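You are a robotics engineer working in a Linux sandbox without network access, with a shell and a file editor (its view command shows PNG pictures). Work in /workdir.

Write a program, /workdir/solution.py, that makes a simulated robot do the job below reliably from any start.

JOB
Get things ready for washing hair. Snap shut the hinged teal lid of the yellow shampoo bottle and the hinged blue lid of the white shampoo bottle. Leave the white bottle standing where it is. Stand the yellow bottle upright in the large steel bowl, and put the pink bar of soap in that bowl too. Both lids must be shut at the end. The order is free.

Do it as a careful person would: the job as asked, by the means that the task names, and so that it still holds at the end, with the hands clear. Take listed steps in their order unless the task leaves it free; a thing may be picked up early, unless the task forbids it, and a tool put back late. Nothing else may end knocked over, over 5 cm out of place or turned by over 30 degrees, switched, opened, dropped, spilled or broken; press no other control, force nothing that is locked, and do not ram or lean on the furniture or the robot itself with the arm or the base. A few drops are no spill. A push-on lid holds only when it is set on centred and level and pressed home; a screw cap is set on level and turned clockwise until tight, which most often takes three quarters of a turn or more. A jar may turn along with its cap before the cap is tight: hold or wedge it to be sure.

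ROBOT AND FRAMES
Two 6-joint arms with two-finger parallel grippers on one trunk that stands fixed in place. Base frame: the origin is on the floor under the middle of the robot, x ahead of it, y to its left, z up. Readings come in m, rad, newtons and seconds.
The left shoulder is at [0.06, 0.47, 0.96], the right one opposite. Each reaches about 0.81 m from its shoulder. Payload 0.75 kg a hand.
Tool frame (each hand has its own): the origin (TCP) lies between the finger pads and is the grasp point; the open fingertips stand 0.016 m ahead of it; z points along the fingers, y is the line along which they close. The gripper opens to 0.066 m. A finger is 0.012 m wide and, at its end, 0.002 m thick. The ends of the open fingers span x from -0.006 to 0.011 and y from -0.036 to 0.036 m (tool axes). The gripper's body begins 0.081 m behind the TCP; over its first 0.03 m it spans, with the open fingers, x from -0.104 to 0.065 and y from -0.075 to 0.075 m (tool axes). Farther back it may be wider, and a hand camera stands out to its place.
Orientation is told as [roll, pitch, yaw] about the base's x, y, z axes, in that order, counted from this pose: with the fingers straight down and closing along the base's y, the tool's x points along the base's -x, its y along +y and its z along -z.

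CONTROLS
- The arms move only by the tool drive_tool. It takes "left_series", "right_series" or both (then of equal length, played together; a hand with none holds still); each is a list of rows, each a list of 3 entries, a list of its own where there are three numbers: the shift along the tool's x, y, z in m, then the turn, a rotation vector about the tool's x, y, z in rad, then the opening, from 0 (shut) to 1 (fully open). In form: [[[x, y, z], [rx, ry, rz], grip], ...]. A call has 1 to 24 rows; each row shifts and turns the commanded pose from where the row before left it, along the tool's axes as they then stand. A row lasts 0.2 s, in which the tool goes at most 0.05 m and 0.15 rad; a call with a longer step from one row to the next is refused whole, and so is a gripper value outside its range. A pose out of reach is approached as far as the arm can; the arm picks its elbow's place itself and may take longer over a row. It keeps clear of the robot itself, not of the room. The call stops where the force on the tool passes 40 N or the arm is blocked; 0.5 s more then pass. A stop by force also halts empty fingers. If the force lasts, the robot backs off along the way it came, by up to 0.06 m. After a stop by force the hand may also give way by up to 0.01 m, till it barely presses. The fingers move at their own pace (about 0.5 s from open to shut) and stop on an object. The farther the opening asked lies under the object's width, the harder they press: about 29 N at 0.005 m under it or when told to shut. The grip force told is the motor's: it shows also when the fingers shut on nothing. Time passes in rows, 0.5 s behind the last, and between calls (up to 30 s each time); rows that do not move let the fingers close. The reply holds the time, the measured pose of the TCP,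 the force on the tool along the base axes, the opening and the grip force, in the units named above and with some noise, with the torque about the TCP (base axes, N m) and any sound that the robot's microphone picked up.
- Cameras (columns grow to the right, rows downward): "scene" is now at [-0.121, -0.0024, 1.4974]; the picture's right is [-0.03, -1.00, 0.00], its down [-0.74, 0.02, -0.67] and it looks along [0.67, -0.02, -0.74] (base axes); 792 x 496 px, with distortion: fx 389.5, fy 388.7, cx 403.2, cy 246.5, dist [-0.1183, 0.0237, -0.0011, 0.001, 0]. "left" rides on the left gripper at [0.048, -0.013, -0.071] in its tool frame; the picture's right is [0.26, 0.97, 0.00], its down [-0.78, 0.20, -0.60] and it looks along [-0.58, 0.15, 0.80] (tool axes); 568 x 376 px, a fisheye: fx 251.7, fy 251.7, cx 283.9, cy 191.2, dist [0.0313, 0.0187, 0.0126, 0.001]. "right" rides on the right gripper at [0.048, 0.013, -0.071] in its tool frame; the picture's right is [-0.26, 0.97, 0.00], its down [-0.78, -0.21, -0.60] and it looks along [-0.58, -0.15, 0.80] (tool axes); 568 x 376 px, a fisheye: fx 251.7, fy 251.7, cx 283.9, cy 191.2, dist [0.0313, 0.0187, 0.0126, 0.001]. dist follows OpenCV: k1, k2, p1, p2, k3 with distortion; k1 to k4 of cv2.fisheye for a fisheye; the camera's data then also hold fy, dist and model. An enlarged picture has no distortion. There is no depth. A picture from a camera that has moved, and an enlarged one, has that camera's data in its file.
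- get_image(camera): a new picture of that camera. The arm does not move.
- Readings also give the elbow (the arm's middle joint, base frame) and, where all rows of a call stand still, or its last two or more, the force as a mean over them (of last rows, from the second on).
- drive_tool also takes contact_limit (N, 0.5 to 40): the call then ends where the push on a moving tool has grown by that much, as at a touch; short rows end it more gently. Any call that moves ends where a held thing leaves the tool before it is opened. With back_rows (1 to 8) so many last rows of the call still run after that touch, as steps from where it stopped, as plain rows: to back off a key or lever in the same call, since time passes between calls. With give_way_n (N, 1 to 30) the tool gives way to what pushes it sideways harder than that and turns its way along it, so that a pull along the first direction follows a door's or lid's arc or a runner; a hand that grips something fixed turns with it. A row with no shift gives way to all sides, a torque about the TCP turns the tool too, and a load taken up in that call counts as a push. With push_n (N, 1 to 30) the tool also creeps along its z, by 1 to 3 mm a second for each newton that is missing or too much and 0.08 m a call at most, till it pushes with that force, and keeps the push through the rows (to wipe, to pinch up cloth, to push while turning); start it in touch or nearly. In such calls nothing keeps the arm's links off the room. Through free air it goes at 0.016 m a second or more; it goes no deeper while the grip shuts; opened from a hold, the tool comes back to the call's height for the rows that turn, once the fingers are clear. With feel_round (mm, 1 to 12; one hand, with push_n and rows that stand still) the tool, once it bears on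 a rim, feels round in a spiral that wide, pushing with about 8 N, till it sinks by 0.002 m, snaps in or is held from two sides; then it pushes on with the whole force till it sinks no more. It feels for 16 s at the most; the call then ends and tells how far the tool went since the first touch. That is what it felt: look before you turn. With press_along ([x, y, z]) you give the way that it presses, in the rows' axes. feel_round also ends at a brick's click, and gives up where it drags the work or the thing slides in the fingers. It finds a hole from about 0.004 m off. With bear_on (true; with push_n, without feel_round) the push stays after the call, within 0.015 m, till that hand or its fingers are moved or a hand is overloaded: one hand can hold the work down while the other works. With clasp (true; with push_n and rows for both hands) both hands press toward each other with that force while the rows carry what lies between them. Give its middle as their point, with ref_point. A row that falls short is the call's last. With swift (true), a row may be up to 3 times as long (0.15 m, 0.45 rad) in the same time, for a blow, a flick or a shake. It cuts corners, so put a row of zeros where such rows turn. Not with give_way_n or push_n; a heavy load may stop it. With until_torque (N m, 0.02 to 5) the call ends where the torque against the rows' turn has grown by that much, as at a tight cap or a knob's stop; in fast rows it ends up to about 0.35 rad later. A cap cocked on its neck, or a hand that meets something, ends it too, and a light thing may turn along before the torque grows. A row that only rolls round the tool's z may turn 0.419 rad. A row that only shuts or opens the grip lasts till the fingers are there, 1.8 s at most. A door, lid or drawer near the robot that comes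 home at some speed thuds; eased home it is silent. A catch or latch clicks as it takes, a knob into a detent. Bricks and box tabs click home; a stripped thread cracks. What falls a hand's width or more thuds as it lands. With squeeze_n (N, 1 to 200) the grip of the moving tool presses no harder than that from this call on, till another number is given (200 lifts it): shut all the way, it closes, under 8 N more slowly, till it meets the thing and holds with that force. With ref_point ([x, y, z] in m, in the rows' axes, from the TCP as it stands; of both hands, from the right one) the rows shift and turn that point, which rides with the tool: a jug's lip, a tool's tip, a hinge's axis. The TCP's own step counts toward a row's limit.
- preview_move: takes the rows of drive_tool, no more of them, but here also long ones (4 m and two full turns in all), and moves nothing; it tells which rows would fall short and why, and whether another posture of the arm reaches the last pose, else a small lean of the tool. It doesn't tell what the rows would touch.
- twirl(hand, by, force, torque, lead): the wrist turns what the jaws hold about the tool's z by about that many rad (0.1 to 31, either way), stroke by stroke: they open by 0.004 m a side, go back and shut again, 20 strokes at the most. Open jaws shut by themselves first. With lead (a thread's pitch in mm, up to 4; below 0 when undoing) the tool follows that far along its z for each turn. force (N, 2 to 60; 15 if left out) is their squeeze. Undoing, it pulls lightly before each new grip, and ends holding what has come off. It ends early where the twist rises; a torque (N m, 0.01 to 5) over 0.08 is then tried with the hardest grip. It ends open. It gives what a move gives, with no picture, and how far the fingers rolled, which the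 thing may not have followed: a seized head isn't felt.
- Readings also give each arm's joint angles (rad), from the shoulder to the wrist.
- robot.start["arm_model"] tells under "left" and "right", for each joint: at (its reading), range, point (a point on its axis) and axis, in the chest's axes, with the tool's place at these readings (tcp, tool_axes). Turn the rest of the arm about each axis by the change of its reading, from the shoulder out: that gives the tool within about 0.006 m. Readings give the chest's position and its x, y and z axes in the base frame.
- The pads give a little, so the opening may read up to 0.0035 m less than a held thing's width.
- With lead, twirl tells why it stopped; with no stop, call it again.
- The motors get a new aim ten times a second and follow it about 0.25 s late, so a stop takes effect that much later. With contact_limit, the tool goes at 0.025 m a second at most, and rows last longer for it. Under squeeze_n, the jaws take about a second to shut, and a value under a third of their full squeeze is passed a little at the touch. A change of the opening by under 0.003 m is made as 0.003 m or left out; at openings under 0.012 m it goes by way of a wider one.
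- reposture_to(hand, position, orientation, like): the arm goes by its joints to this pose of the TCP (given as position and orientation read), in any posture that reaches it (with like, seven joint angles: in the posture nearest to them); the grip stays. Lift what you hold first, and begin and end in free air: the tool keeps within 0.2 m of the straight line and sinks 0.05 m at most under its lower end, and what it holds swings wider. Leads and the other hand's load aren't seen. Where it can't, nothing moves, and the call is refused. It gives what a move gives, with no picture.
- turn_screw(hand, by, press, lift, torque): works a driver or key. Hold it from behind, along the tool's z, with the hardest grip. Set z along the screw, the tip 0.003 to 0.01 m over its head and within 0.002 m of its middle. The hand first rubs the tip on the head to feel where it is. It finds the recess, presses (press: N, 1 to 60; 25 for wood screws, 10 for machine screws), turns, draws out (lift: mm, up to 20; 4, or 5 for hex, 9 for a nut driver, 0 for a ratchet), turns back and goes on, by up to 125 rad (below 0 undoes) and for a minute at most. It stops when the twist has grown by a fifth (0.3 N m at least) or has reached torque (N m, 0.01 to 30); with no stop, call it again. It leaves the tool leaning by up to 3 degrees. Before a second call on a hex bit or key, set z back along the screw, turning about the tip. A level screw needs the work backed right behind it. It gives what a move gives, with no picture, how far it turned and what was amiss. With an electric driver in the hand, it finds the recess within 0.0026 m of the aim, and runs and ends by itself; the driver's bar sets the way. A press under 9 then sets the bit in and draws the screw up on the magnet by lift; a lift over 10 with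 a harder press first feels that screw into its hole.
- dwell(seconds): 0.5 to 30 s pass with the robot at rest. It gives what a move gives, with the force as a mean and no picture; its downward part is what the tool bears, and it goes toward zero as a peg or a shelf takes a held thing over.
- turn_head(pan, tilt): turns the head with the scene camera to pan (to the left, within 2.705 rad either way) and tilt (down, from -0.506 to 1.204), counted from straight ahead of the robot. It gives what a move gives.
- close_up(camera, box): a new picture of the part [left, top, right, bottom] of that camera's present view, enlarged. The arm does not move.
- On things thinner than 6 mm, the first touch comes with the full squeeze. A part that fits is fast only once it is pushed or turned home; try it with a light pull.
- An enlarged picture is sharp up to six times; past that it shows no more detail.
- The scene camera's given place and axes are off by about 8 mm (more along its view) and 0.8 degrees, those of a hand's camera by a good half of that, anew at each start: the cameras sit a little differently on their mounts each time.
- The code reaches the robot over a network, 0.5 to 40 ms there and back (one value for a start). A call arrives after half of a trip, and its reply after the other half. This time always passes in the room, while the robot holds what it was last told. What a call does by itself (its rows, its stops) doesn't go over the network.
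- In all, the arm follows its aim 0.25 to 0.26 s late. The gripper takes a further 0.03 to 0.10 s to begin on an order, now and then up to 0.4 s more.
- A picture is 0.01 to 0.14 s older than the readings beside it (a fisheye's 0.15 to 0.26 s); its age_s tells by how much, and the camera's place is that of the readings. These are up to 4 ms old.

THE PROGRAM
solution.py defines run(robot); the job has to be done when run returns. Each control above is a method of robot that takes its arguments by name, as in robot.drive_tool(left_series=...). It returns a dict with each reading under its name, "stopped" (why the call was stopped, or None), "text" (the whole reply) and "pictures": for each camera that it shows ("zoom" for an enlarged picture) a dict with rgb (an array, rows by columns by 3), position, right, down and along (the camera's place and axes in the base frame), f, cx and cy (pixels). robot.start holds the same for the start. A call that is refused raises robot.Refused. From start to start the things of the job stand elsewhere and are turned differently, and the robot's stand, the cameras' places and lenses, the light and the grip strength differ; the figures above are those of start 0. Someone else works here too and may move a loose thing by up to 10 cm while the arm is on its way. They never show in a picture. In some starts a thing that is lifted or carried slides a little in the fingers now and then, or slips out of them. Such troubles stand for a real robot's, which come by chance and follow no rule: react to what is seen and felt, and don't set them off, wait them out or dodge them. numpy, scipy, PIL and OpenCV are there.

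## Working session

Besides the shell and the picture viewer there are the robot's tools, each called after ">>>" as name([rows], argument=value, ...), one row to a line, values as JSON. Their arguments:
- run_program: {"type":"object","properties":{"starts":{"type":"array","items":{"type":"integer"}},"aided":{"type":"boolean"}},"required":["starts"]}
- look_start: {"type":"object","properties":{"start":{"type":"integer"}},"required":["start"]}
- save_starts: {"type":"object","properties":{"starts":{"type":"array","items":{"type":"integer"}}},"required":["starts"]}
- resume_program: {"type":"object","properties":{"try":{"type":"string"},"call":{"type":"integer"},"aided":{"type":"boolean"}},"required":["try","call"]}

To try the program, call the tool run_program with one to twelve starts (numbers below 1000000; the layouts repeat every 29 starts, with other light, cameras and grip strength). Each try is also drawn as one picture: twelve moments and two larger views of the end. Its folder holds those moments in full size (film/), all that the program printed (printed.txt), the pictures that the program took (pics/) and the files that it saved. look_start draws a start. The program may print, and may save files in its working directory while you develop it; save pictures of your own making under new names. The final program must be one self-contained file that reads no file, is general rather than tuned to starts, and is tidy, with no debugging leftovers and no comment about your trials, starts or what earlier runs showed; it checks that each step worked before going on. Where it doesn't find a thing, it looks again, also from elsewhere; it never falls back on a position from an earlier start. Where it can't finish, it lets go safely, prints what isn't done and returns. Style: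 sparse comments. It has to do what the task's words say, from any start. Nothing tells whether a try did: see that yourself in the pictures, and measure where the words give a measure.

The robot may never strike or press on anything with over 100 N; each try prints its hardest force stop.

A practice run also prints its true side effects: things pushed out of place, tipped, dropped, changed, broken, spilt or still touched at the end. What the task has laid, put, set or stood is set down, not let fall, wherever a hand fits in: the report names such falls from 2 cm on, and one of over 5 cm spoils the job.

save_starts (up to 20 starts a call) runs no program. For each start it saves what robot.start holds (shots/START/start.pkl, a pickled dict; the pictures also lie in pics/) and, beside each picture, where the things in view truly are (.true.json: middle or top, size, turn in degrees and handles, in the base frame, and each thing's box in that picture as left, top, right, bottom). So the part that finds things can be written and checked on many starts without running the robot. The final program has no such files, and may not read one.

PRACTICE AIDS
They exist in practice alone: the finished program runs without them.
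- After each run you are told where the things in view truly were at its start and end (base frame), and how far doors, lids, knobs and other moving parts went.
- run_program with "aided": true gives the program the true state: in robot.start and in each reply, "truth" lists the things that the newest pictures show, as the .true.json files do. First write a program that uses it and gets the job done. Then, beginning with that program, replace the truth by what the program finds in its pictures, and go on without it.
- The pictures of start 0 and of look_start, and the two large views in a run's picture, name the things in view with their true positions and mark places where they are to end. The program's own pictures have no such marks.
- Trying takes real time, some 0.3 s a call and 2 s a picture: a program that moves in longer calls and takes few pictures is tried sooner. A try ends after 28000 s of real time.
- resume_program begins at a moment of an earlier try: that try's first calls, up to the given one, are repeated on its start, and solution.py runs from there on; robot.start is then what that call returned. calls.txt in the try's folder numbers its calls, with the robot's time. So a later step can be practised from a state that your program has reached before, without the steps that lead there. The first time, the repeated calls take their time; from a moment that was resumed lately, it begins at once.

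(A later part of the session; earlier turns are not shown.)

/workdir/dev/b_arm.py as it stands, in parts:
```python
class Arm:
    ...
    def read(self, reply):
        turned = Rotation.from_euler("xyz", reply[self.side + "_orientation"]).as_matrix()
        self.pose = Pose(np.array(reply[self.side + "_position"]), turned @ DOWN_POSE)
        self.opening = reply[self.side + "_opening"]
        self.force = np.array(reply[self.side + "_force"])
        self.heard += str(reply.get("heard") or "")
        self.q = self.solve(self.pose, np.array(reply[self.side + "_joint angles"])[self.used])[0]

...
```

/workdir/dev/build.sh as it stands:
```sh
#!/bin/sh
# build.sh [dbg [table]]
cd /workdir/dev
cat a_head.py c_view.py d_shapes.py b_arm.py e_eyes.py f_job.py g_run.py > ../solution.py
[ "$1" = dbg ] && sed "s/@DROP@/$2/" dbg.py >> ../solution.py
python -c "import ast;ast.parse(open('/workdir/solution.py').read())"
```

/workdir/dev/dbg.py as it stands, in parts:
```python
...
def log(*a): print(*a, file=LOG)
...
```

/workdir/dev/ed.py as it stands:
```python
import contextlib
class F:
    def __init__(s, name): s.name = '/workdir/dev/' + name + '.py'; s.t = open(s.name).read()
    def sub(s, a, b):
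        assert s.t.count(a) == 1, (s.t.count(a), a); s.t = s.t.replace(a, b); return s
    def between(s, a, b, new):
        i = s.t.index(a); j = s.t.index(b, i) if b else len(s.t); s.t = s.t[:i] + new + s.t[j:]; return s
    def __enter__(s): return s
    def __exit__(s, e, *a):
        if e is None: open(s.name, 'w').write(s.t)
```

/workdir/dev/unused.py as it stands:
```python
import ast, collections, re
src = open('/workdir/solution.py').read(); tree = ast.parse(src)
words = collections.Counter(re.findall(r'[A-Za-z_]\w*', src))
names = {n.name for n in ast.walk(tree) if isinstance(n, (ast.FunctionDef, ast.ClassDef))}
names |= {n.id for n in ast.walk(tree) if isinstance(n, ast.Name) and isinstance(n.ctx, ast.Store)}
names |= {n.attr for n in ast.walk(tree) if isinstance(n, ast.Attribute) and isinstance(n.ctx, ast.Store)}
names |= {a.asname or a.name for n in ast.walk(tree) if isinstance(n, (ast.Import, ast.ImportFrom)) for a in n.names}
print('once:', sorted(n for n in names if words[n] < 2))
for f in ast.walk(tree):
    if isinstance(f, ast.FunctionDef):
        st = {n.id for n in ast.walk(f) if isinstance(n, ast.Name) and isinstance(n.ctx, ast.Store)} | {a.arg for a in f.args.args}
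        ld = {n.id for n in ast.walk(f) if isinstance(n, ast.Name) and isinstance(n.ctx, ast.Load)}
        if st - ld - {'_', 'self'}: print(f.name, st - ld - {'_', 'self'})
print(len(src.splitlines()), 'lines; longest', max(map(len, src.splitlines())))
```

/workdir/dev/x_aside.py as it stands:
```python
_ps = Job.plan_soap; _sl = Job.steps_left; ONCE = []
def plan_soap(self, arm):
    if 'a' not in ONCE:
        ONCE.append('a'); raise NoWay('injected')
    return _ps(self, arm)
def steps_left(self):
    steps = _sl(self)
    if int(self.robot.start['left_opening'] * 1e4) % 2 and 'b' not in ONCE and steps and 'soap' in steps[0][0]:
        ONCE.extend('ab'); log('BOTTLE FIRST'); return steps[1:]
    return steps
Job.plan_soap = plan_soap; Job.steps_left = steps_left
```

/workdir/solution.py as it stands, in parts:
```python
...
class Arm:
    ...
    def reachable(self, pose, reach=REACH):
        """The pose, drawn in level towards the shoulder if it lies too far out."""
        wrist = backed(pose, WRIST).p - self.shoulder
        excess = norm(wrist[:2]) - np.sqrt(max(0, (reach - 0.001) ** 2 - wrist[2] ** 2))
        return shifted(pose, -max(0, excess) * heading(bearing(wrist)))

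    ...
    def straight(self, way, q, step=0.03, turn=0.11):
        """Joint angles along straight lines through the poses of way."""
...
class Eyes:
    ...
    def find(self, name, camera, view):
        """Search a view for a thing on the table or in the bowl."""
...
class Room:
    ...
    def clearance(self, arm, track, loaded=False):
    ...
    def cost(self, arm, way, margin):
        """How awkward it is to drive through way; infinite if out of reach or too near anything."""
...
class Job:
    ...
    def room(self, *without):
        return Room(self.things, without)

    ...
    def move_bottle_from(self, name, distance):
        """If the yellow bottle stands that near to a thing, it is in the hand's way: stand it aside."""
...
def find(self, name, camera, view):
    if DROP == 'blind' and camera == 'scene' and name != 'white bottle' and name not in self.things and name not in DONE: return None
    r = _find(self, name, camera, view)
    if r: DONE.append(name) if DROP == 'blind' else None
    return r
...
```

```bash
cd /workdir/dev; f(){ sed 's/err \[[^]]*\] [0-9.]*d F/F/; s/dq.*op/op/; s/  */ /g; s/\[ /[/g; s/R=.*lid=0.0)//' | cut -c1-150; }; grep -c "BOTTLE FIRST" ../runs/050*/log.txt; for s in 232 256 246; do echo == $s; awk '/^> put_down/{f=1} /^> take_stock/{f=0} f' ../runs/050_start$s/log.txt | f ; done; sed -i "s/if int(self.robot.start\['left_opening'\] \* 1e4) % 2 and 'b'/if 'b'/" x_aside.py; ./build.sh dbg; cat x_aside.py >> ../solution.py
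```

```text
../runs/050_start231/log.txt:0
../runs/050_start232/log.txt:0
../runs/050_start241/log.txt:0
../runs/050_start246/log.txt:0
../runs/050_start256/log.txt:0
../runs/050_start258/log.txt:1
== 232
> put_down
 #75 l t=99.1 to [0.572 0.447 1.186] F [-16. -1. -13.] q [1.48 0.03 0.71 -0.02] op 0.0393 y[0.57, 0.452, 1.1] y45 t2
 #76 l t=102.5 to [0.572 0.447 1.056] F [2. -0. 5.] q [1.88 0.03 0.27 -0.03] op 0.0376 y[0.568, 0.455, 0.97] y48 t4
 #77 nudge [572.9 450.4 1054.1] [2. -1. 5.] tilt 56.4 y[0.568, 0.455, 0.966] y48 t3 ylid 0.0
 #78 nudge [573. 450.3 1049.9] [2. -1. 5.] tilt 56.4 y[0.568, 0.455, 0.962] y48 t3
 #79 nudge [573.3 450.5 1047. ] [2. -2. 6.] tilt 56.4 y[0.569, 0.455, 0.959] y48 t3
 #80 nudge [573.1 450.4 1043.3] [2. -1. 5.] tilt 56.4 y[0.569, 0.455, 0.955] y48 t3
 #81 nudge [573.5 450.4 1039.7] [3. -0. 5.] tilt 56.4 y[0.569, 0.455, 0.952] y49 t3
 #82 nudge [572.7 450.3 1036.7] [2. -1. 6.] tilt 56.4 y[0.568, 0.455, 0.948] y49 t3
 #83 nudge [573.2 450.3 1036.3] [3. -0. 8.] tilt 56.9 y[0.568, 0.455, 0.948] y48 t3 ylid -0.0
 #84 nudge [574. 450.3 1036.1] [2. -1. 9.] tilt 57.3 y[0.569, 0.455, 0.948] y48 t3
> let_go
> release
 #85 grip 1.0 0.066 0.1 y[0.574, 0.449, 0.948] y48 t1
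 fit29 yellow bottle q=0.83 p [0.569 0.444 1.04 ] yaw -48 up [-2.2 -4.3] lid 1 moved [1.2 -5.1 0.8] | err [-6.4 -3.9 -5. ] -6.2d lid -0.0 0.0s
 #87 l t=110.9 to [0.574 0.444 1.035] F [-2. 2. 3.] q [1.93 -0.05 0.18 0.06] op 0.066 y[0.572, 0.451, 0.947] y48 t0
 #88 l t=113.7 to [0.514 0.443 1.082] F [0. -0. -10.] q [2.03 -0.03 0.32 0.04] op 0.066 
< move_bottle_from TROUBLE the yellow bottle stood too near the soap
< take_soap TROUBLE the yellow bottle stood too near the soap
== 256
> put_down
 #80 l t=111.6 to [0.476 0.481 1.187] F [-10. -2. -9.] q [1.89 0.45 0.6 -0.51] op 0.0428 y[0.478, 0.482, 1.098] y-1 t2
 #81 l t=114.8 to [0.476 0.481 1.057] F [1. 2. 3.] q [2.28 1.23 0.26 -1.35] op 0.0428 y[0.471, 0.489, 0.962] y-1 t2
 #82 nudge [476.2 483.3 1052.8] [-0. 3. 3.] tilt 62.9 y[0.471, 0.49, 0.959] y0 t2
 #83 nudge [475.5 483.4 1048.9] [-0. 3. 2.] tilt 62.9 y[0.47, 0.49, 0.955] y0 t2
 #84 nudge [475. 483.1 1045.5] [0. 2. 3.] tilt 62.9 y[0.469, 0.49, 0.951] y0 t2
 #85 nudge [475.6 482.9 1043. ] [-0. 1. 2.] tilt 63.0 y[0.47, 0.49, 0.948] y0 t2
 #86 nudge [476.6 483. 1043.4] [0. 2. 5.] tilt 63.6 y[0.47, 0.49, 0.948] y-1 t2
 #87 nudge [477.1 483.5 1043.7] [-1. 2. 7.] tilt 64.1 y[0.471, 0.49, 0.948] y-1 t2
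> let_go
> release
 #88 grip 1.0 0.066 0.0 y[0.471, 0.495, 0.948] y-1 t1
 fit27 yellow bottle q=0.86 p [0.477 0.486 1.047] yaw -91 up [-3.4 -1.9] lid 2 moved [1.5 2.3 -1.1] | err [8.3 -9. 2.1] -0.8d lid -0.0 0.0s
 #90 l t=124.3 to [0.418 0.491 1.09 ] F [3. -2. -9.] q [2.36 0.96 0.39 -1.08] op 0.066 y[0.47, 0.494, 0.947] y0 t0
< move_bottle_from TROUBLE the yellow bottle stood too near the soap
< take_soap TROUBLE the yellow bottle stood too near the soap
== 246
> put_down
 #77 l t=100.0 to [0.493 0.447 1.188] F [16. 1. 4.] q [1.8 0.86 0.81 -1. ] op 0.0399 y[0.493, 0.448, 1.092] y45 t0
 #78 l t=103.1 to [0.493 0.447 1.058] F [2. 3. 3.] q [2.17 1.34 0.59 -1.63] op 0.0399 y[0.493, 0.448, 0.962] y44 t0
 #79 nudge [492.2 448.8 1054.5] [2. 3. 5.] tilt 63.1 y[0.494, 0.448, 0.959] y44 t1
 #80 nudge [492.9 448.4 1052.1] [0. 3. 5.] tilt 63.1 y[0.494, 0.448, 0.957] y44 t1
 #81 nudge [493.4 448.4 1048.5] [2. 1. 4.] tilt 63.2 y[0.495, 0.448, 0.953] y44 t1
 #82 nudge [494. 448.5 1044.5] [1. 2. 5.] tilt 63.1 y[0.495, 0.448, 0.95] y44 t1
 #83 nudge [494.5 448.5 1042.6] [2. 2. 6.] tilt 63.3 y[0.496, 0.448, 0.948] y44 t1
 #84 nudge [494.8 448.6 1042.4] [2. 3. 8.] tilt 63.8 y[0.496, 0.448, 0.948] y45 t0
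 #85 nudge [494.9 448.4 1042.3] [4. 4. 11.] tilt 64.3 y[0.496, 0.448, 0.948] y45 t1
> let_go
> release
 #86 grip 1.0 0.0657 0.1 y[0.496, 0.449, 0.947] y45 t0
 fit28 yellow bottle q=0.92 p [0.496 0.451 1.044] yaw -47 up [2.4 2.9] lid 4 moved [4.7 2. 4.6] | err [-1. 2.4 -0.6] -2.7d lid -0.0 0.1s
 #88 l t=112.6 to [0.44 0.473 1.084] F [1. -2. -10.] q [2.23 1.21 0.75 -1.52] op 0.0657 
< move_bottle_from TROUBLE the yellow bottle stood too near the soap
< take_soap TROUBLE the yellow bottle stood too near the soap
```

>>> run_program(starts=[240,251,257], aided=true)

```text
start 240: the program ran to its end; ended at 250 s after 193 calls; force stops 0; side effects: none; picture: runs/051_start240/film.png
truly, at the start (base frame, m): shampoo bottle flip lid middle [0.502, -0.19, 1.066], turned to 100.0 degrees (shut 0.0, open 150.0); junior shampoo bottle flip lid middle [0.581, 0.283, 1.064], turned to 110.0 degrees (shut 0.0, open 150.0); junior shampoo bottle middle [0.608, 0.267, 0.947], turned 59.0 degrees; steel mixing bowl middle [0.52, 0.05, 0.912], turned -90.0 degrees; bar of soap middle [0.425, 0.391, 0.865], turned -58.0 degrees; shampoo bottle middle [0.53, -0.19, 0.947], turned 90.0 degrees
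truly, at the end (base frame, m): shampoo bottle flip lid middle [0.53, -0.19, 1.05], turned to -0.0 degrees (shut 0.0, open 150.0); junior shampoo bottle flip lid middle [0.505, 0.026, 1.054], turned to 0.0 degrees (shut 0.0, open 150.0); junior shampoo bottle middle [0.505, 0.026, 0.951], turned -47.0 degrees; steel mixing bowl middle [0.52, 0.05, 0.912], turned -90.0 degrees; bar of soap middle [0.531, 0.073, 0.869], turned -33.0 degrees
truly, parts that move: shampoo bottle flip lid turns from 0 (shut) to 150 (open) degrees: 100 at the start, -0 to 100 on the way, -0 at the end; junior shampoo bottle flip lid turns from 0 (shut) to 150 (open) degrees: 110 at the start, -0 to 110 on the way, 0 at the end; right table drawer slides from 0 (shut) to 320 (open) mm: 0 at the start, 0 to 0 on the way, 0 at the end; left bulb wall of the blue bottle slides from 0 (shut) to 4 (open) mm: -0 at the start, -0 to -0 on the way, -0 at the end; right bulb wall of the blue bottle slides from 0 (shut) to 4 (open) mm: -0 at the start, -0 to -0 on the way, -0 at the end; left table drawer slides from 0 (shut) to 320 (open) mm: 0 at the start, 0 to 0 on the way, 0 at the end; left bulb wall of the serum bottle slides from 0 (shut) to 4 (open) mm: -0 at the start, -0 to -0 on the way, -0 at the end
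Trouble: the yellow bottle stood too near the bowl
Done.

start 251: the program ran to its end; ended at 267 s after 199 calls; force stops 0; side effects: none; picture: runs/051_start251/film.png
truly, at the start (base frame, m): shampoo bottle flip lid middle [0.552, -0.19, 1.066], turned to 100.0 degrees (shut 0.0, open 150.0); junior shampoo bottle flip lid middle [0.501, 0.271, 1.064], turned to 110.0 degrees (shut 0.0, open 150.0); junior shampoo bottle middle [0.529, 0.285, 0.947], turned 116.0 degrees; steel mixing bowl middle [0.536, 0.058, 0.912], turned -177.0 degrees; bar of soap middle [0.433, 0.309, 0.865], turned 114.0 degrees
truly, at the end (base frame, m): shampoo bottle flip lid middle [0.58, -0.19, 1.05], turned to -0.0 degrees (shut 0.0, open 150.0); junior shampoo bottle flip lid middle [0.554, 0.073, 1.054], turned to -0.0 degrees (shut 0.0, open 150.0); junior shampoo bottle middle [0.554, 0.073, 0.951], turned 130.0 degrees; steel mixing bowl middle [0.536, 0.058, 0.912], turned -177.0 degrees; bar of soap middle [0.512, 0.04, 0.869], turned 128.0 degrees
truly, parts that move: shampoo bottle flip lid turns from 0 (shut) to 150 (open) degrees: 100 at the start, -0 to 100 on the way, -0 at the end; junior shampoo bottle flip lid turns from 0 (shut) to 150 (open) degrees: 110 at the start, -0 to 110 on the way, -0 at the end; right table drawer slides from 0 (shut) to 320 (open) mm: 0 at the start, 0 to 0 on the way, 0 at the end; left bulb wall of the blue bottle slides from 0 (shut) to 4 (open) mm: -0 at the start, -0 to -0 on the way, -0 at the end; right bulb wall of the blue bottle slides from 0 (shut) to 4 (open) mm: -0 at the start, -0 to -0 on the way, -0 at the end; left table drawer slides from 0 (shut) to 320 (open) mm: 0 at the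 start, 0 to 0 on the way, 0 at the end; left bulb wall of the serum bottle slides from 0 (shut) to 4 (open) mm: -0 at the start, -0 to -0 on the way, -0 at the end
Trouble: the yellow bottle stood too near the bowl
Trouble: the soap is not where it was
Done.

start 257: the program ran to its end; ended at 489 s after 328 calls; force stops 0; side effects: shampoo tipped; shampoo was pushed out of place; picture: runs/051_start257/film.png
truly, at the start (base frame, m): shampoo bottle flip lid middle [0.552, -0.29, 1.066], turned to 100.0 degrees (shut 0.0, open 150.0); junior shampoo bottle flip lid middle [0.661, 0.319, 1.064], turned to 110.0 degrees (shut 0.0, open 150.0); junior shampoo bottle middle [0.646, 0.291, 0.947], turned -29.0 degrees; steel mixing bowl middle [0.54, -0.048, 0.912], turned 168.0 degrees; bar of soap middle [0.503, 0.225, 0.865], turned 91.0 degrees; shampoo bottle middle [0.58, -0.29, 0.947], turned 90.0 degrees
truly, at the end (base frame, m): shampoo bottle flip lid middle [0.74, -0.133, 0.893], turned to 0.0 degrees (shut 0.0, open 150.0); junior shampoo bottle flip lid middle [0.527, -0.028, 1.054], turned to -0.0 degrees (shut 0.0, open 150.0); junior shampoo bottle middle [0.527, -0.027, 0.951], turned 35.0 degrees; steel mixing bowl middle [0.541, -0.048, 0.912], turned 168.0 degrees; bar of soap middle [0.561, -0.07, 0.869], turned 42.0 degrees
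truly, parts that move: shampoo bottle flip lid turns from 0 (shut) to 150 (open) degrees: 100 at the start, -0 to 100 on the way, 0 at the end; junior shampoo bottle flip lid turns from 0 (shut) to 150 (open) degrees: 110 at the start, -0 to 110 on the way, -0 at the end; right table drawer slides from 0 (shut) to 320 (open) mm: 0 at the start, 0 to 0 on the way, 0 at the end; right bulb wall of the blue bottle slides from 0 (shut) to 4 (open) mm: -0 at the start, -0 to -0 on the way, -0 at the end; left bulb wall of the blue bottle slides from 0 (shut) to 4 (open) mm: -0 at the start, -0 to -0 on the way, -0 at the end; left bulb wall of the serum bottle slides from 0 (shut) to 4 (open) mm: -0 at the start, -0 to -0 on the way, -0 at the end; left table drawer slides from 0 (shut) to 320 (open) mm: 0 at the start, 0 to 0 on the way, 0 at the end; kitchen scale tare button slides from 0 (shut) to 2 (open) mm: -0 at the start, -0 to -0 on the way, -0 at the end
Trouble: the yellow bottle stood too near the bowl
Trouble: the right hand does not see the white bottle
Trouble: the right hand does not see the white bottle
Trouble: the right hand does not see the white bottle
Trouble: the right hand does not see the white bottle
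Not done: snap the white bottle's lid shut
```

```bash
cd /workdir/dev; f(){ sed 's/  */ /g; s/\[ /[/g; s/array//g' | cut -c1-260; }; grep -n " w\[\|TROUBLE\|^> \(hand_over\|lay_soap\|shut\|take_\(soap\|bottle\)\)\|!!" ../runs/051_start257/log.txt | f | cut -c1-200 | head -30
```

```text
2: #3 l t=7.3 to [0.25 0.52 1.2 ] err [-1.9 3.9 -3.3] 1.1d F [8. 2. 11.] q [1.52 0.02 2.05 -0.29] dq 0.04 op 0.0659 s[0.503, 0.225, 0.865] y91 t0 y[0.646, 0.291, 0.947] y-29 t0 ylid 110.0 w[0.58, -0.2
8:> shut white bottle
32: #27 nudge [602.4 -287.4 1075.7] [24. 8. 19.] tilt 25.6 w[0.581, -0.29, 0.947] y90 t0 wlid 4.0
33: #28 nudge [602.9 -287.4 1075.5] [11. 4. 13.] tilt 25.9 w[0.581, -0.29, 0.947] y90 t1 wlid 3.8
34: #29 nudge [602.2 -287.6 1075.2] [3. 1. 10.] tilt 25.7 w[0.58, -0.29, 0.947] y90 t0 wlid 3.5
38: !! call 33 None click [3.6, 0.6, 1.3] [12.6, 3.0, 22.2]
39: #33 nudge [600.3 -288. 1073.5] [13. 3. 22.] tilt 25.5 w[0.579, -0.29, 0.947] y90 t0 wlid 0.5
40: #34 r t=41.5 to [0.551 -0.302 1.125] err [1.7 -1.2 -0.7] 0.8d F [24. 8. 10.] q [0.99 0.01 1.42 -0.03] dq 0.03 op 0.0 w[0.578, -0.291, 0.948] y90 t1 wlid -0.0
41: #35 grip 1.0 0.0657 0.1 w[0.579, -0.29, 0.947] y90 t0
48:> shut yellow bottle
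85: !! call 72 None click [-2.7, -0.9, 14.5] [3.4, -0.3, 1.1]
96:> take_bottle
112: #91 l t=110.0 to [0.508 -0.006 1.187] err [0.2 -0.5 -1.3] 0.9d F [-17. 21. -17.] q [0.82 -0.02 0.78 -0.02] dq 0.02 op 0.0414 y[0.507, -0.01, 1.093] y-43 t1 w[0.58, -0.29, 0.947] y90 t0
134:> take_soap
170:< move_bottle_from TROUBLE the yellow bottle stood too near the bowl
171:< take_soap TROUBLE the yellow bottle stood too near the bowl
178:> take_soap
196:> hand_over
211:> lay_soap
229:> take_bottle
245: #196 r t=266.1 to [0.489 -0.032 1.184] err [-5.8 3.3 -10.7] 1.9d F [-19. -21. -18.] q [0.89 -0.12 0.98 0.23] dq 0.05 op 0.0407 y[0.477, -0.035, 1.081] y33 t4 w[0.677, -0.214, 0.882] y142 t84 wlid
279:> shut white bottle
285:< sweep TROUBLE the right hand does not see the white bottle
286:< shut TROUBLE the right hand does not see the white bottle
305:> shut white bottle
311:< sweep TROUBLE the right hand does not see the white bottle
312:< shut TROUBLE the right hand does not see the white bottle
331:> shut white bottle
337:< sweep TROUBLE the right hand does not see the white bottle
338:< shut TROUBLE the right hand does not see the white bottle
```

View /workdir/runs/051_start257/film.png

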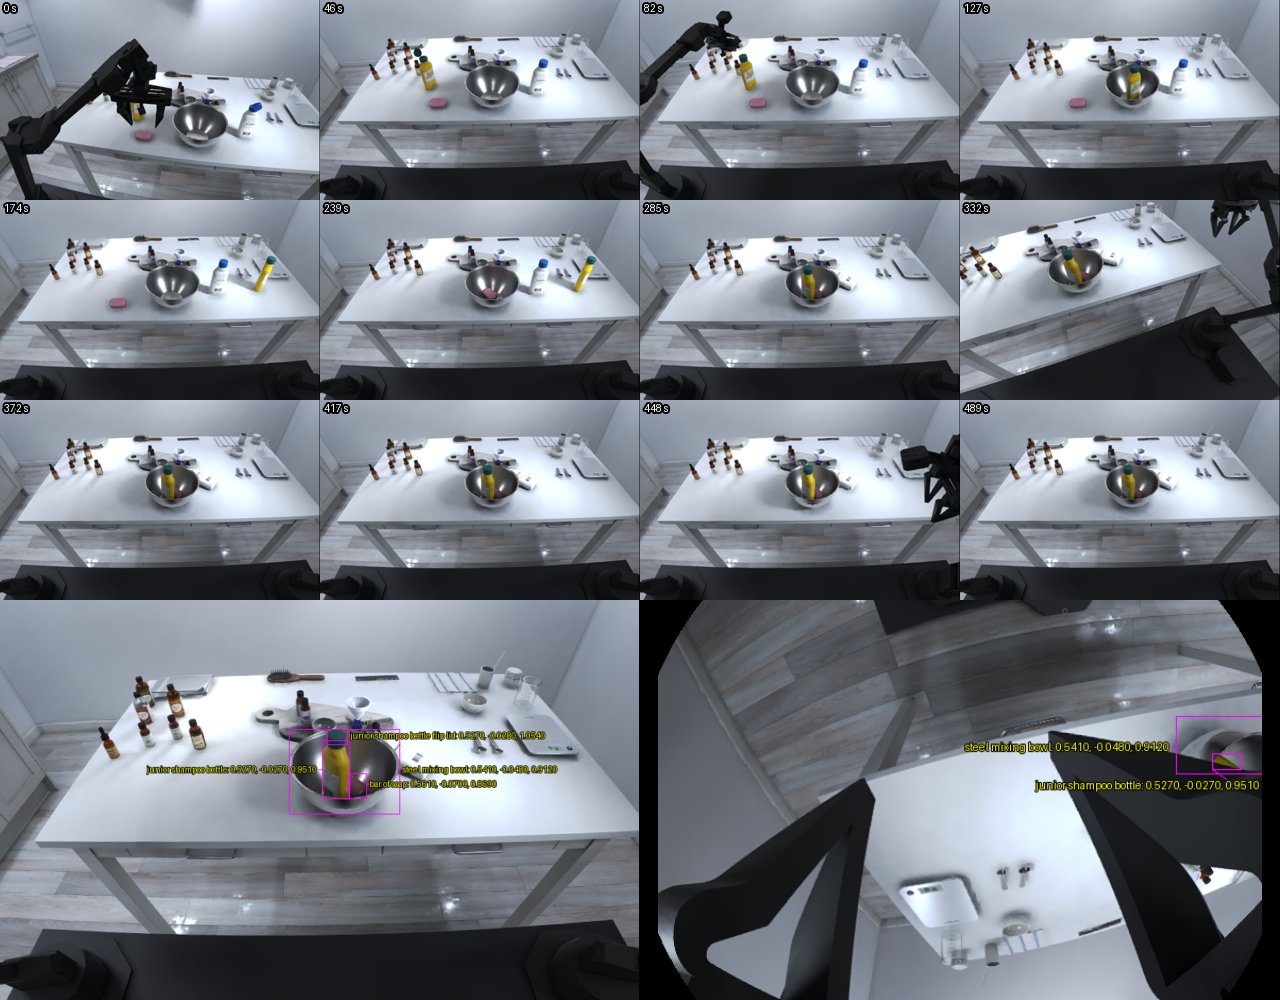

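```bash
cd /workdir/dev; cat > /tmp/e.py <<'EOF'
from ed import F
with F('f_job') as f:
    f.sub('''        if abs(arm.q[3]) < 2 and room.cost(arm, [arm.reachable(arm.pose), top], 0.008) < 4:
''', '''        direct = abs(arm.q[3]) < 2 and room.cost(arm, [arm.reachable(arm.pose), top], 0.008) < 4
        if direct and self.room("bowl").clearance(arm, arm.straight([top], arm.q), True) > 0.03:
''')
EOF
PYTHONPATH=. python /tmp/e.py; ./build.sh dbg; cat x_aside.py >> ../solution.py
```

```text
(no output)
```

>>> run_program(starts=[257,254], aided=true)

```text
start 257: the program ran to its end; ended at 308 s after 236 calls; force stops 0; side effects: none; picture: runs/052_start257/film.png
truly, at the start (base frame, m): shampoo bottle flip lid middle [0.552, -0.29, 1.066], turned to 100.0 degrees (shut 0.0, open 150.0); junior shampoo bottle flip lid middle [0.661, 0.319, 1.064], turned to 110.0 degrees (shut 0.0, open 150.0); junior shampoo bottle middle [0.646, 0.291, 0.947], turned -29.0 degrees; steel mixing bowl middle [0.54, -0.048, 0.912], turned 168.0 degrees; bar of soap middle [0.503, 0.225, 0.865], turned 91.0 degrees; shampoo bottle middle [0.58, -0.29, 0.947], turned 90.0 degrees
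truly, at the end (base frame, m): shampoo bottle flip lid middle [0.58, -0.29, 1.05], turned to -0.0 degrees (shut 0.0, open 150.0); junior shampoo bottle flip lid middle [0.56, -0.078, 1.054], turned to -0.0 degrees (shut 0.0, open 150.0); junior shampoo bottle middle [0.559, -0.078, 0.951], turned 31.0 degrees; steel mixing bowl middle [0.541, -0.048, 0.912], turned 168.0 degrees; bar of soap middle [0.544, -0.028, 0.869], turned 24.0 degrees
truly, parts that move: shampoo bottle flip lid turns from 0 (shut) to 150 (open) degrees: 100 at the start, -0 to 100 on the way, -0 at the end; junior shampoo bottle flip lid turns from 0 (shut) to 150 (open) degrees: 110 at the start, -0 to 110 on the way, -0 at the end; right table drawer slides from 0 (shut) to 320 (open) mm: 0 at the start, 0 to 0 on the way, 0 at the end; right bulb wall of the blue bottle slides from 0 (shut) to 4 (open) mm: -0 at the start, -0 to -0 on the way, -0 at the end; left bulb wall of the blue bottle slides from 0 (shut) to 4 (open) mm: -0 at the start, -0 to -0 on the way, -0 at the end; left bulb wall of the serum bottle slides from 0 (shut) to 4 (open) mm: -0 at the start, -0 to -0 on the way, -0 at the end; left table drawer slides from 0 (shut) to 320 (open) mm: 0 at the start, 0 to 0 on the way, 0 at the end; kitchen scale tare button slides from 0 (shut) to 2 (open) mm: -0 at the start, -0 to -0 on the way, -0 at the end
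Trouble: the yellow bottle stood too near the bowl
Trouble: the soap is not where it was
Done.

start 254: the program ran to its end; ended at 244 s after 201 calls; force stops 0; side effects: none; picture: runs/052_start254/film.png
truly, at the start (base frame, m): shampoo bottle flip lid middle [0.602, -0.34, 1.066], turned to 100.0 degrees (shut 0.0, open 150.0); junior shampoo bottle flip lid middle [0.546, 0.237, 1.064], turned to 110.0 degrees (shut 0.0, open 150.0); junior shampoo bottle middle [0.568, 0.26, 0.947], turned 135.0 degrees; steel mixing bowl middle [0.561, -0.099, 0.912], turned -14.0 degrees; bar of soap middle [0.49, 0.145, 0.865], turned -112.0 degrees
truly, at the end (base frame, m): shampoo bottle flip lid middle [0.63, -0.34, 1.05], turned to -0.0 degrees (shut 0.0, open 150.0); junior shampoo bottle flip lid middle [0.545, -0.085, 1.054], turned to -0.0 degrees (shut 0.0, open 150.0); junior shampoo bottle middle [0.544, -0.085, 0.951], turned 48.0 degrees; steel mixing bowl middle [0.561, -0.099, 0.912], turned -14.0 degrees; bar of soap middle [0.585, -0.116, 0.869], turned -125.0 degrees
truly, parts that move: shampoo bottle flip lid turns from 0 (shut) to 150 (open) degrees: 100 at the start, 0 to 100 on the way, -0 at the end; junior shampoo bottle flip lid turns from 0 (shut) to 150 (open) degrees: 110 at the start, -0 to 110 on the way, -0 at the end; right table drawer slides from 0 (shut) to 320 (open) mm: 0 at the start, 0 to 0 on the way, 0 at the end; left bulb wall of the blue bottle slides from 0 (shut) to 4 (open) mm: -0 at the start, -0 to -0 on the way, -0 at the end; right bulb wall of the blue bottle slides from 0 (shut) to 4 (open) mm: -0 at the start, -0 to -0 on the way, -0 at the end; left table drawer slides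 from 0 (shut) to 320 (open) mm: 0 at the start, 0 to 0 on the way, 0 at the end; left bulb wall of the serum bottle slides from 0 (shut) to 4 (open) mm: -0 at the start, -0 to -0 on the way, -0 at the end; right bulb wall of the serum bottle slides from 0 (shut) to 4 (open) mm: -0 at the start, -0 to -0 on the way, -0 at the end
Trouble: there is no safe way to stand the yellow bottle in the bowl
Trouble: there is no safe way to stand the yellow bottle in the bowl
Trouble: there is no safe way to stand the yellow bottle in the bowl
Trouble: there is no safe way to stand the yellow bottle in the bowl
Trouble: there is no safe way to stand the yellow bottle in the bowl
Trouble: there is no safe way to stand the yellow bottle in the bowl
Done.
```

```bash
cd /workdir/dev; f(){ sed 's/err \[[^]]*\] [0-9.]*d F/F/; s/dq.*op/op/; s/  */ /g; s/\[ /[/g; s/R=.*lid=0.0)//' | cut -c1-160; }; awk '/^> take_bottle/{f=1} f' ../runs/052_start254/log.txt | grep -v "survey\|fit.*\(white\|soap\)\|nudge\|take_stock\|^> stand_bottle" | f | head -60
```

```text
> take_bottle
> lift_bottle
> plan_bottle
< plan_bottle 1.9s ((-1.702051075408943), (1.3439035240356338))
 #73 l t=88.5 to [0.58 0.33 1.059] F [-26. -1. -2.] q [0.92 1.31 1.76 -1.73] op 0.0657 
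 fit23 yellow bottle q=1.00 p [0.566 0.255 1.039] yaw 44 up [-1.9 -0. ] lid 3 moved [-4.4 -3.8 -6.5] | err [-2.4 -5.4 -6.4] -1.5d lid -0.0 0.0s
 fit24 yellow bottle q=1.00 p [0.566 0.254 1.038] yaw 45 up [-1.8 -0.1] lid 4 moved [0.1 -0.4 -0.5] | err [-2.8 -5.9 -6.6] -0.8d lid -0.0 0.0s
 #76 l t=90.5 to [0.569 0.282 1.043] F [28. 1. -2.] q [1.06 1.32 1.67 -1.81] op 0.0657 
 fit25 yellow bottle q=0.88 p [0.566 0.253 1.043] yaw 51 up [-2. 8.] lid 2 moved [0.8 -1. 3.9] | err [-2.4 -6.9 -2.3] 5.7d lid -0.0 0.0s
 #78 l t=92.0 to [0.566 0.252 1.036] F [26. -0. -2.] q [1.09 1.33 1.59 -1.82] op 0.0657 
> grasp yellow bottle
 #79 grip 0.0 0.0369 33.4 
 #80 l t=94.8 to [0.566 0.251 1.057] F [-0. -1. -12.] q [1.06 1.32 1.61 -1.76] op 0.0369 y[0.566, 0.26, 0.96] y135 t1
 fit26 yellow bottle q=0.69 p [0.567 0.253 1.058] yaw 59 up [-1.8 14.6] lid 2 moved [0.1 0.6 5.7] | err [-1. -6.5 0.2] 14.0d lid -0.0 0.1s
 #82 l t=97.5 to [0.544 0.252 1.182] F [1. -2. -11.] q [0.86 1.35 1.68 -1.45] op 0.0369 y[0.54, 0.26, 1.094] y135 t0
< stand_bottle TROUBLE there is no safe way to stand the yellow bottle in the bowl
< take_bottle TROUBLE there is no safe way to stand the yellow bottle in the bowl
< stand_bottle TROUBLE there is no safe way to stand the yellow bottle in the bowl
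< stand_bottle TROUBLE there is no safe way to stand the yellow bottle in the bowl
< stand_bottle TROUBLE there is no safe way to stand the yellow bottle in the bowl
< stand_bottle TROUBLE there is no safe way to stand the yellow bottle in the bowl
< stand_bottle TROUBLE there is no safe way to stand the yellow bottle in the bowl
> put_down
 #107 l t=102.3 to [0.544 0.252 1.182] F [-29. -0. -14.] q [0.82 1.35 1.69 -1.43] op 0.0369 y[0.541, 0.261, 1.097] y134 t0
 #108 l t=105.7 to [0.566 0.251 1.052] F [-0. 1. 1.] q [1.05 1.33 1.61 -1.77] op 0.0369 y[0.569, 0.26, 0.961] y135 t0
> let_go
> release
 #115 grip 1.0 0.0657 0.2 y[0.57, 0.26, 0.947] y135 t0
 fit39 yellow bottle q=0.51 p [0.569 0.255 1.048] yaw 60 up [-2.4 16.4] lid 1 moved [1.5 2.8 6.6] | err [-1.8 -4.4 2.6] 15.3d lid -0.0 0.1s
 #117 l t=114.3 to [0.575 0.309 1.075] F [-2. -2. -8.] q [0.94 1.34 1.74 -1.72] op 0.0657 
 #118 l t=119.3 to [0.25 0.52 1.2 ] F [10. 1. 11.] q [1.52 0.01 2.05 -0.26] op 0.0657 
 fit41 yellow bottle q=1.00 p [0.574 0.259 1.044] yaw 46 up [0.4 0.3] lid 3 moved [4.6 3.2 -2.2] | err [3.8 -1.2 -1.2] 1.3d lid -0.0 0.1s
> take_soap
> move_bottle_from bowl 0.1
> plan_soap
< plan_soap 1.4s (Pose(p=([0.016, -0. , 0.006]), , (0.0), 0)
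 #125 l t=130.3 to [0.498 0.159 0.948] F [-22. 16. -5.] q [0.9 -0.01 1.55 -1.33] op 0.0657 
 #128 l t=132.0 to [0.5 0.167 0.905] F [6. -4. 6.] q [1.04 0.01 1.41 -1.42] op 0.0657 
 #129 l t=133.1 to [0.5 0.167 0.905] F [-1. 2. -9.] q [1.02 -0. 1.42 -1.43] op 0.0657 
 #131 l t=134.8 to [0.499 0.167 0.874] F [4. -2. 6.] q [1.09 -0.01 1.33 -1.43] op 0.0657 
> grasp soap
 #132 grip 0.0 0.0521 32.9 s[0.489, 0.145, 0.865] y-113 t2
 #133 l t=138.7 to [0.499 0.167 0.949] F [-4. 3. -9.] q [0.92 -0.01 1.54 -1.43] op 0.0521 s[0.488, 0.145, 0.941] y-113 t1
 #135 l t=140.9 to [0.482 0.178 1.018] F [-0. -1. -10.] q [0.86 -0. 1.71 -1.43] op 0.0521 s[0.469, 0.159, 1.003] y-113 t0
> deliver_soap
> plan_meeting
< plan_meeting 3.3s ((0.24021562388632153), (Pose(p=([0.535, 0.007, 1.142]), ))
> hand_over
 ?? call 136 left hand out of reach, approached as far as the arm can: row 23 (row 23: the arm can't take that pose from this posture; short by 0.005 m and 0.03
 #137 l t=153.3 to [0.535 0.008 1.142] F [2. -3. 5.] q [1.17 -1.44 -0.76 -0.13] op 0.0521 s[0.528, 0.014, 1.156] y-162 t92
 #138 l t=154.7 to [0.535 0.007 1.142] F [-21. 14. -5.] q [1.09 -1.47 -0.85 -0.16] op 0.0521 s[0.514, -0.002, 1.15] y-168 t92
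 #140 r t=159.5 to [0.488 -0.092 1.138] F [-3. -3. 4.] q [1.62 1.88 0.98 -0.44] op 0.0657 s[0.514, -0.003, 1.151] y-168 t93
 #142 r t=161.3 to [0.498 -0.051 1.159] F [-15. -11. -3.] q [1.42 1.77 0.85 -0.12] op 0.0657 
 #144 r t=162.8 to [0.501 -0.02 1.158] F [-16. -11. -3.] q [1.33 1.84 0.84 -0.19] op 0.0657 s[0.514, -0.003, 1.151] y-169 t93
> grasp soap
 #145 grip 0.0 0.0517 33.3 
 #146 grip 1.0 0.0661 0.2 s[0.513, -0.002, 1.151] y-168 t93
 #147 l t=167.6 to [0.522 0.084 1.143] F [19. -10. 1.] q [1.39 -1.4 -1. -0.29] op 0.0661 
 #149 l t=176.9 to [0.25 0.52 1.2 ] F [8. 0. 9.] q [1.51 0.02 2.07 -0.26] op 0.0661 s[0.514, -0.001, 1.151] y-168 t93
> lay_soap
```

```bash
cd /workdir/runs; grep -l "no safe way to stand" 0[345]*/printed.txt; cat > /tmp/a.py <<'EOF'
import glob, re, numpy as np
rows = []
for d in sorted(glob.glob('/workdir/runs/0[45]*')):
    try: L = open(d + '/log.txt').read().split('\n')
    except OSError: continue
    for i, l in enumerate(L):
        if l.startswith('> grasp yellow') and any('plan_bottle' in x for x in L[max(0, i - 14):i]):
            for x in L[i:i + 6]:
                m = re.match(r'  fit\d+ yellow bottle q=([\d.]+) .*up \[(.*?)\]', x)
                if m: rows.append((round(np.hypot(*map(float, m[2].split())), 1), m[1], d[14:])); break
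rows.sort(reverse=True); print(len(rows), np.percentile([r[0] for r in rows], [50, 75, 90, 97])); print(rows[:12])
EOF
python /tmp/a.py
```

```text
034_start164/printed.txt
039_start164/printed.txt
045_start167/printed.txt
048_start290/printed.txt
052_start254/printed.txt
77 [4.6   5.7   6.74  7.972]
[(np.float64(14.7), '0.69', '052_start254'), (np.float64(11.0), '0.73', '050_start246'), (np.float64(8.0), '0.87', '045_start236'), (np.float64(7.9), '0.72', '042_start175'), (np.float64(7.7), '0.94', '052_start257'), (np.float64(7.7), '0.83', '049_start229'), (np.float64(7.3), '0.95', '051_start251'), (np.float64(6.8), '0.77', '049_start232'), (np.float64(6.7), '0.90', '048_start225'), (np.float64(6.7), '0.83', '052_start254'), (np.float64(6.7), '0.77', '050_start232'), (np.float64(6.5), '0.98', '048_start290')]
```

```bash
cd /workdir/dev
./build.sh; python unused.py; awk 'length > 120 {print FILENAME": "FNR}' ../solution.py; wc -l ../solution.py; ./build.sh dbg
```

```text
once: ['run']
1450 lines; longest 120
1450 ../solution.py
```

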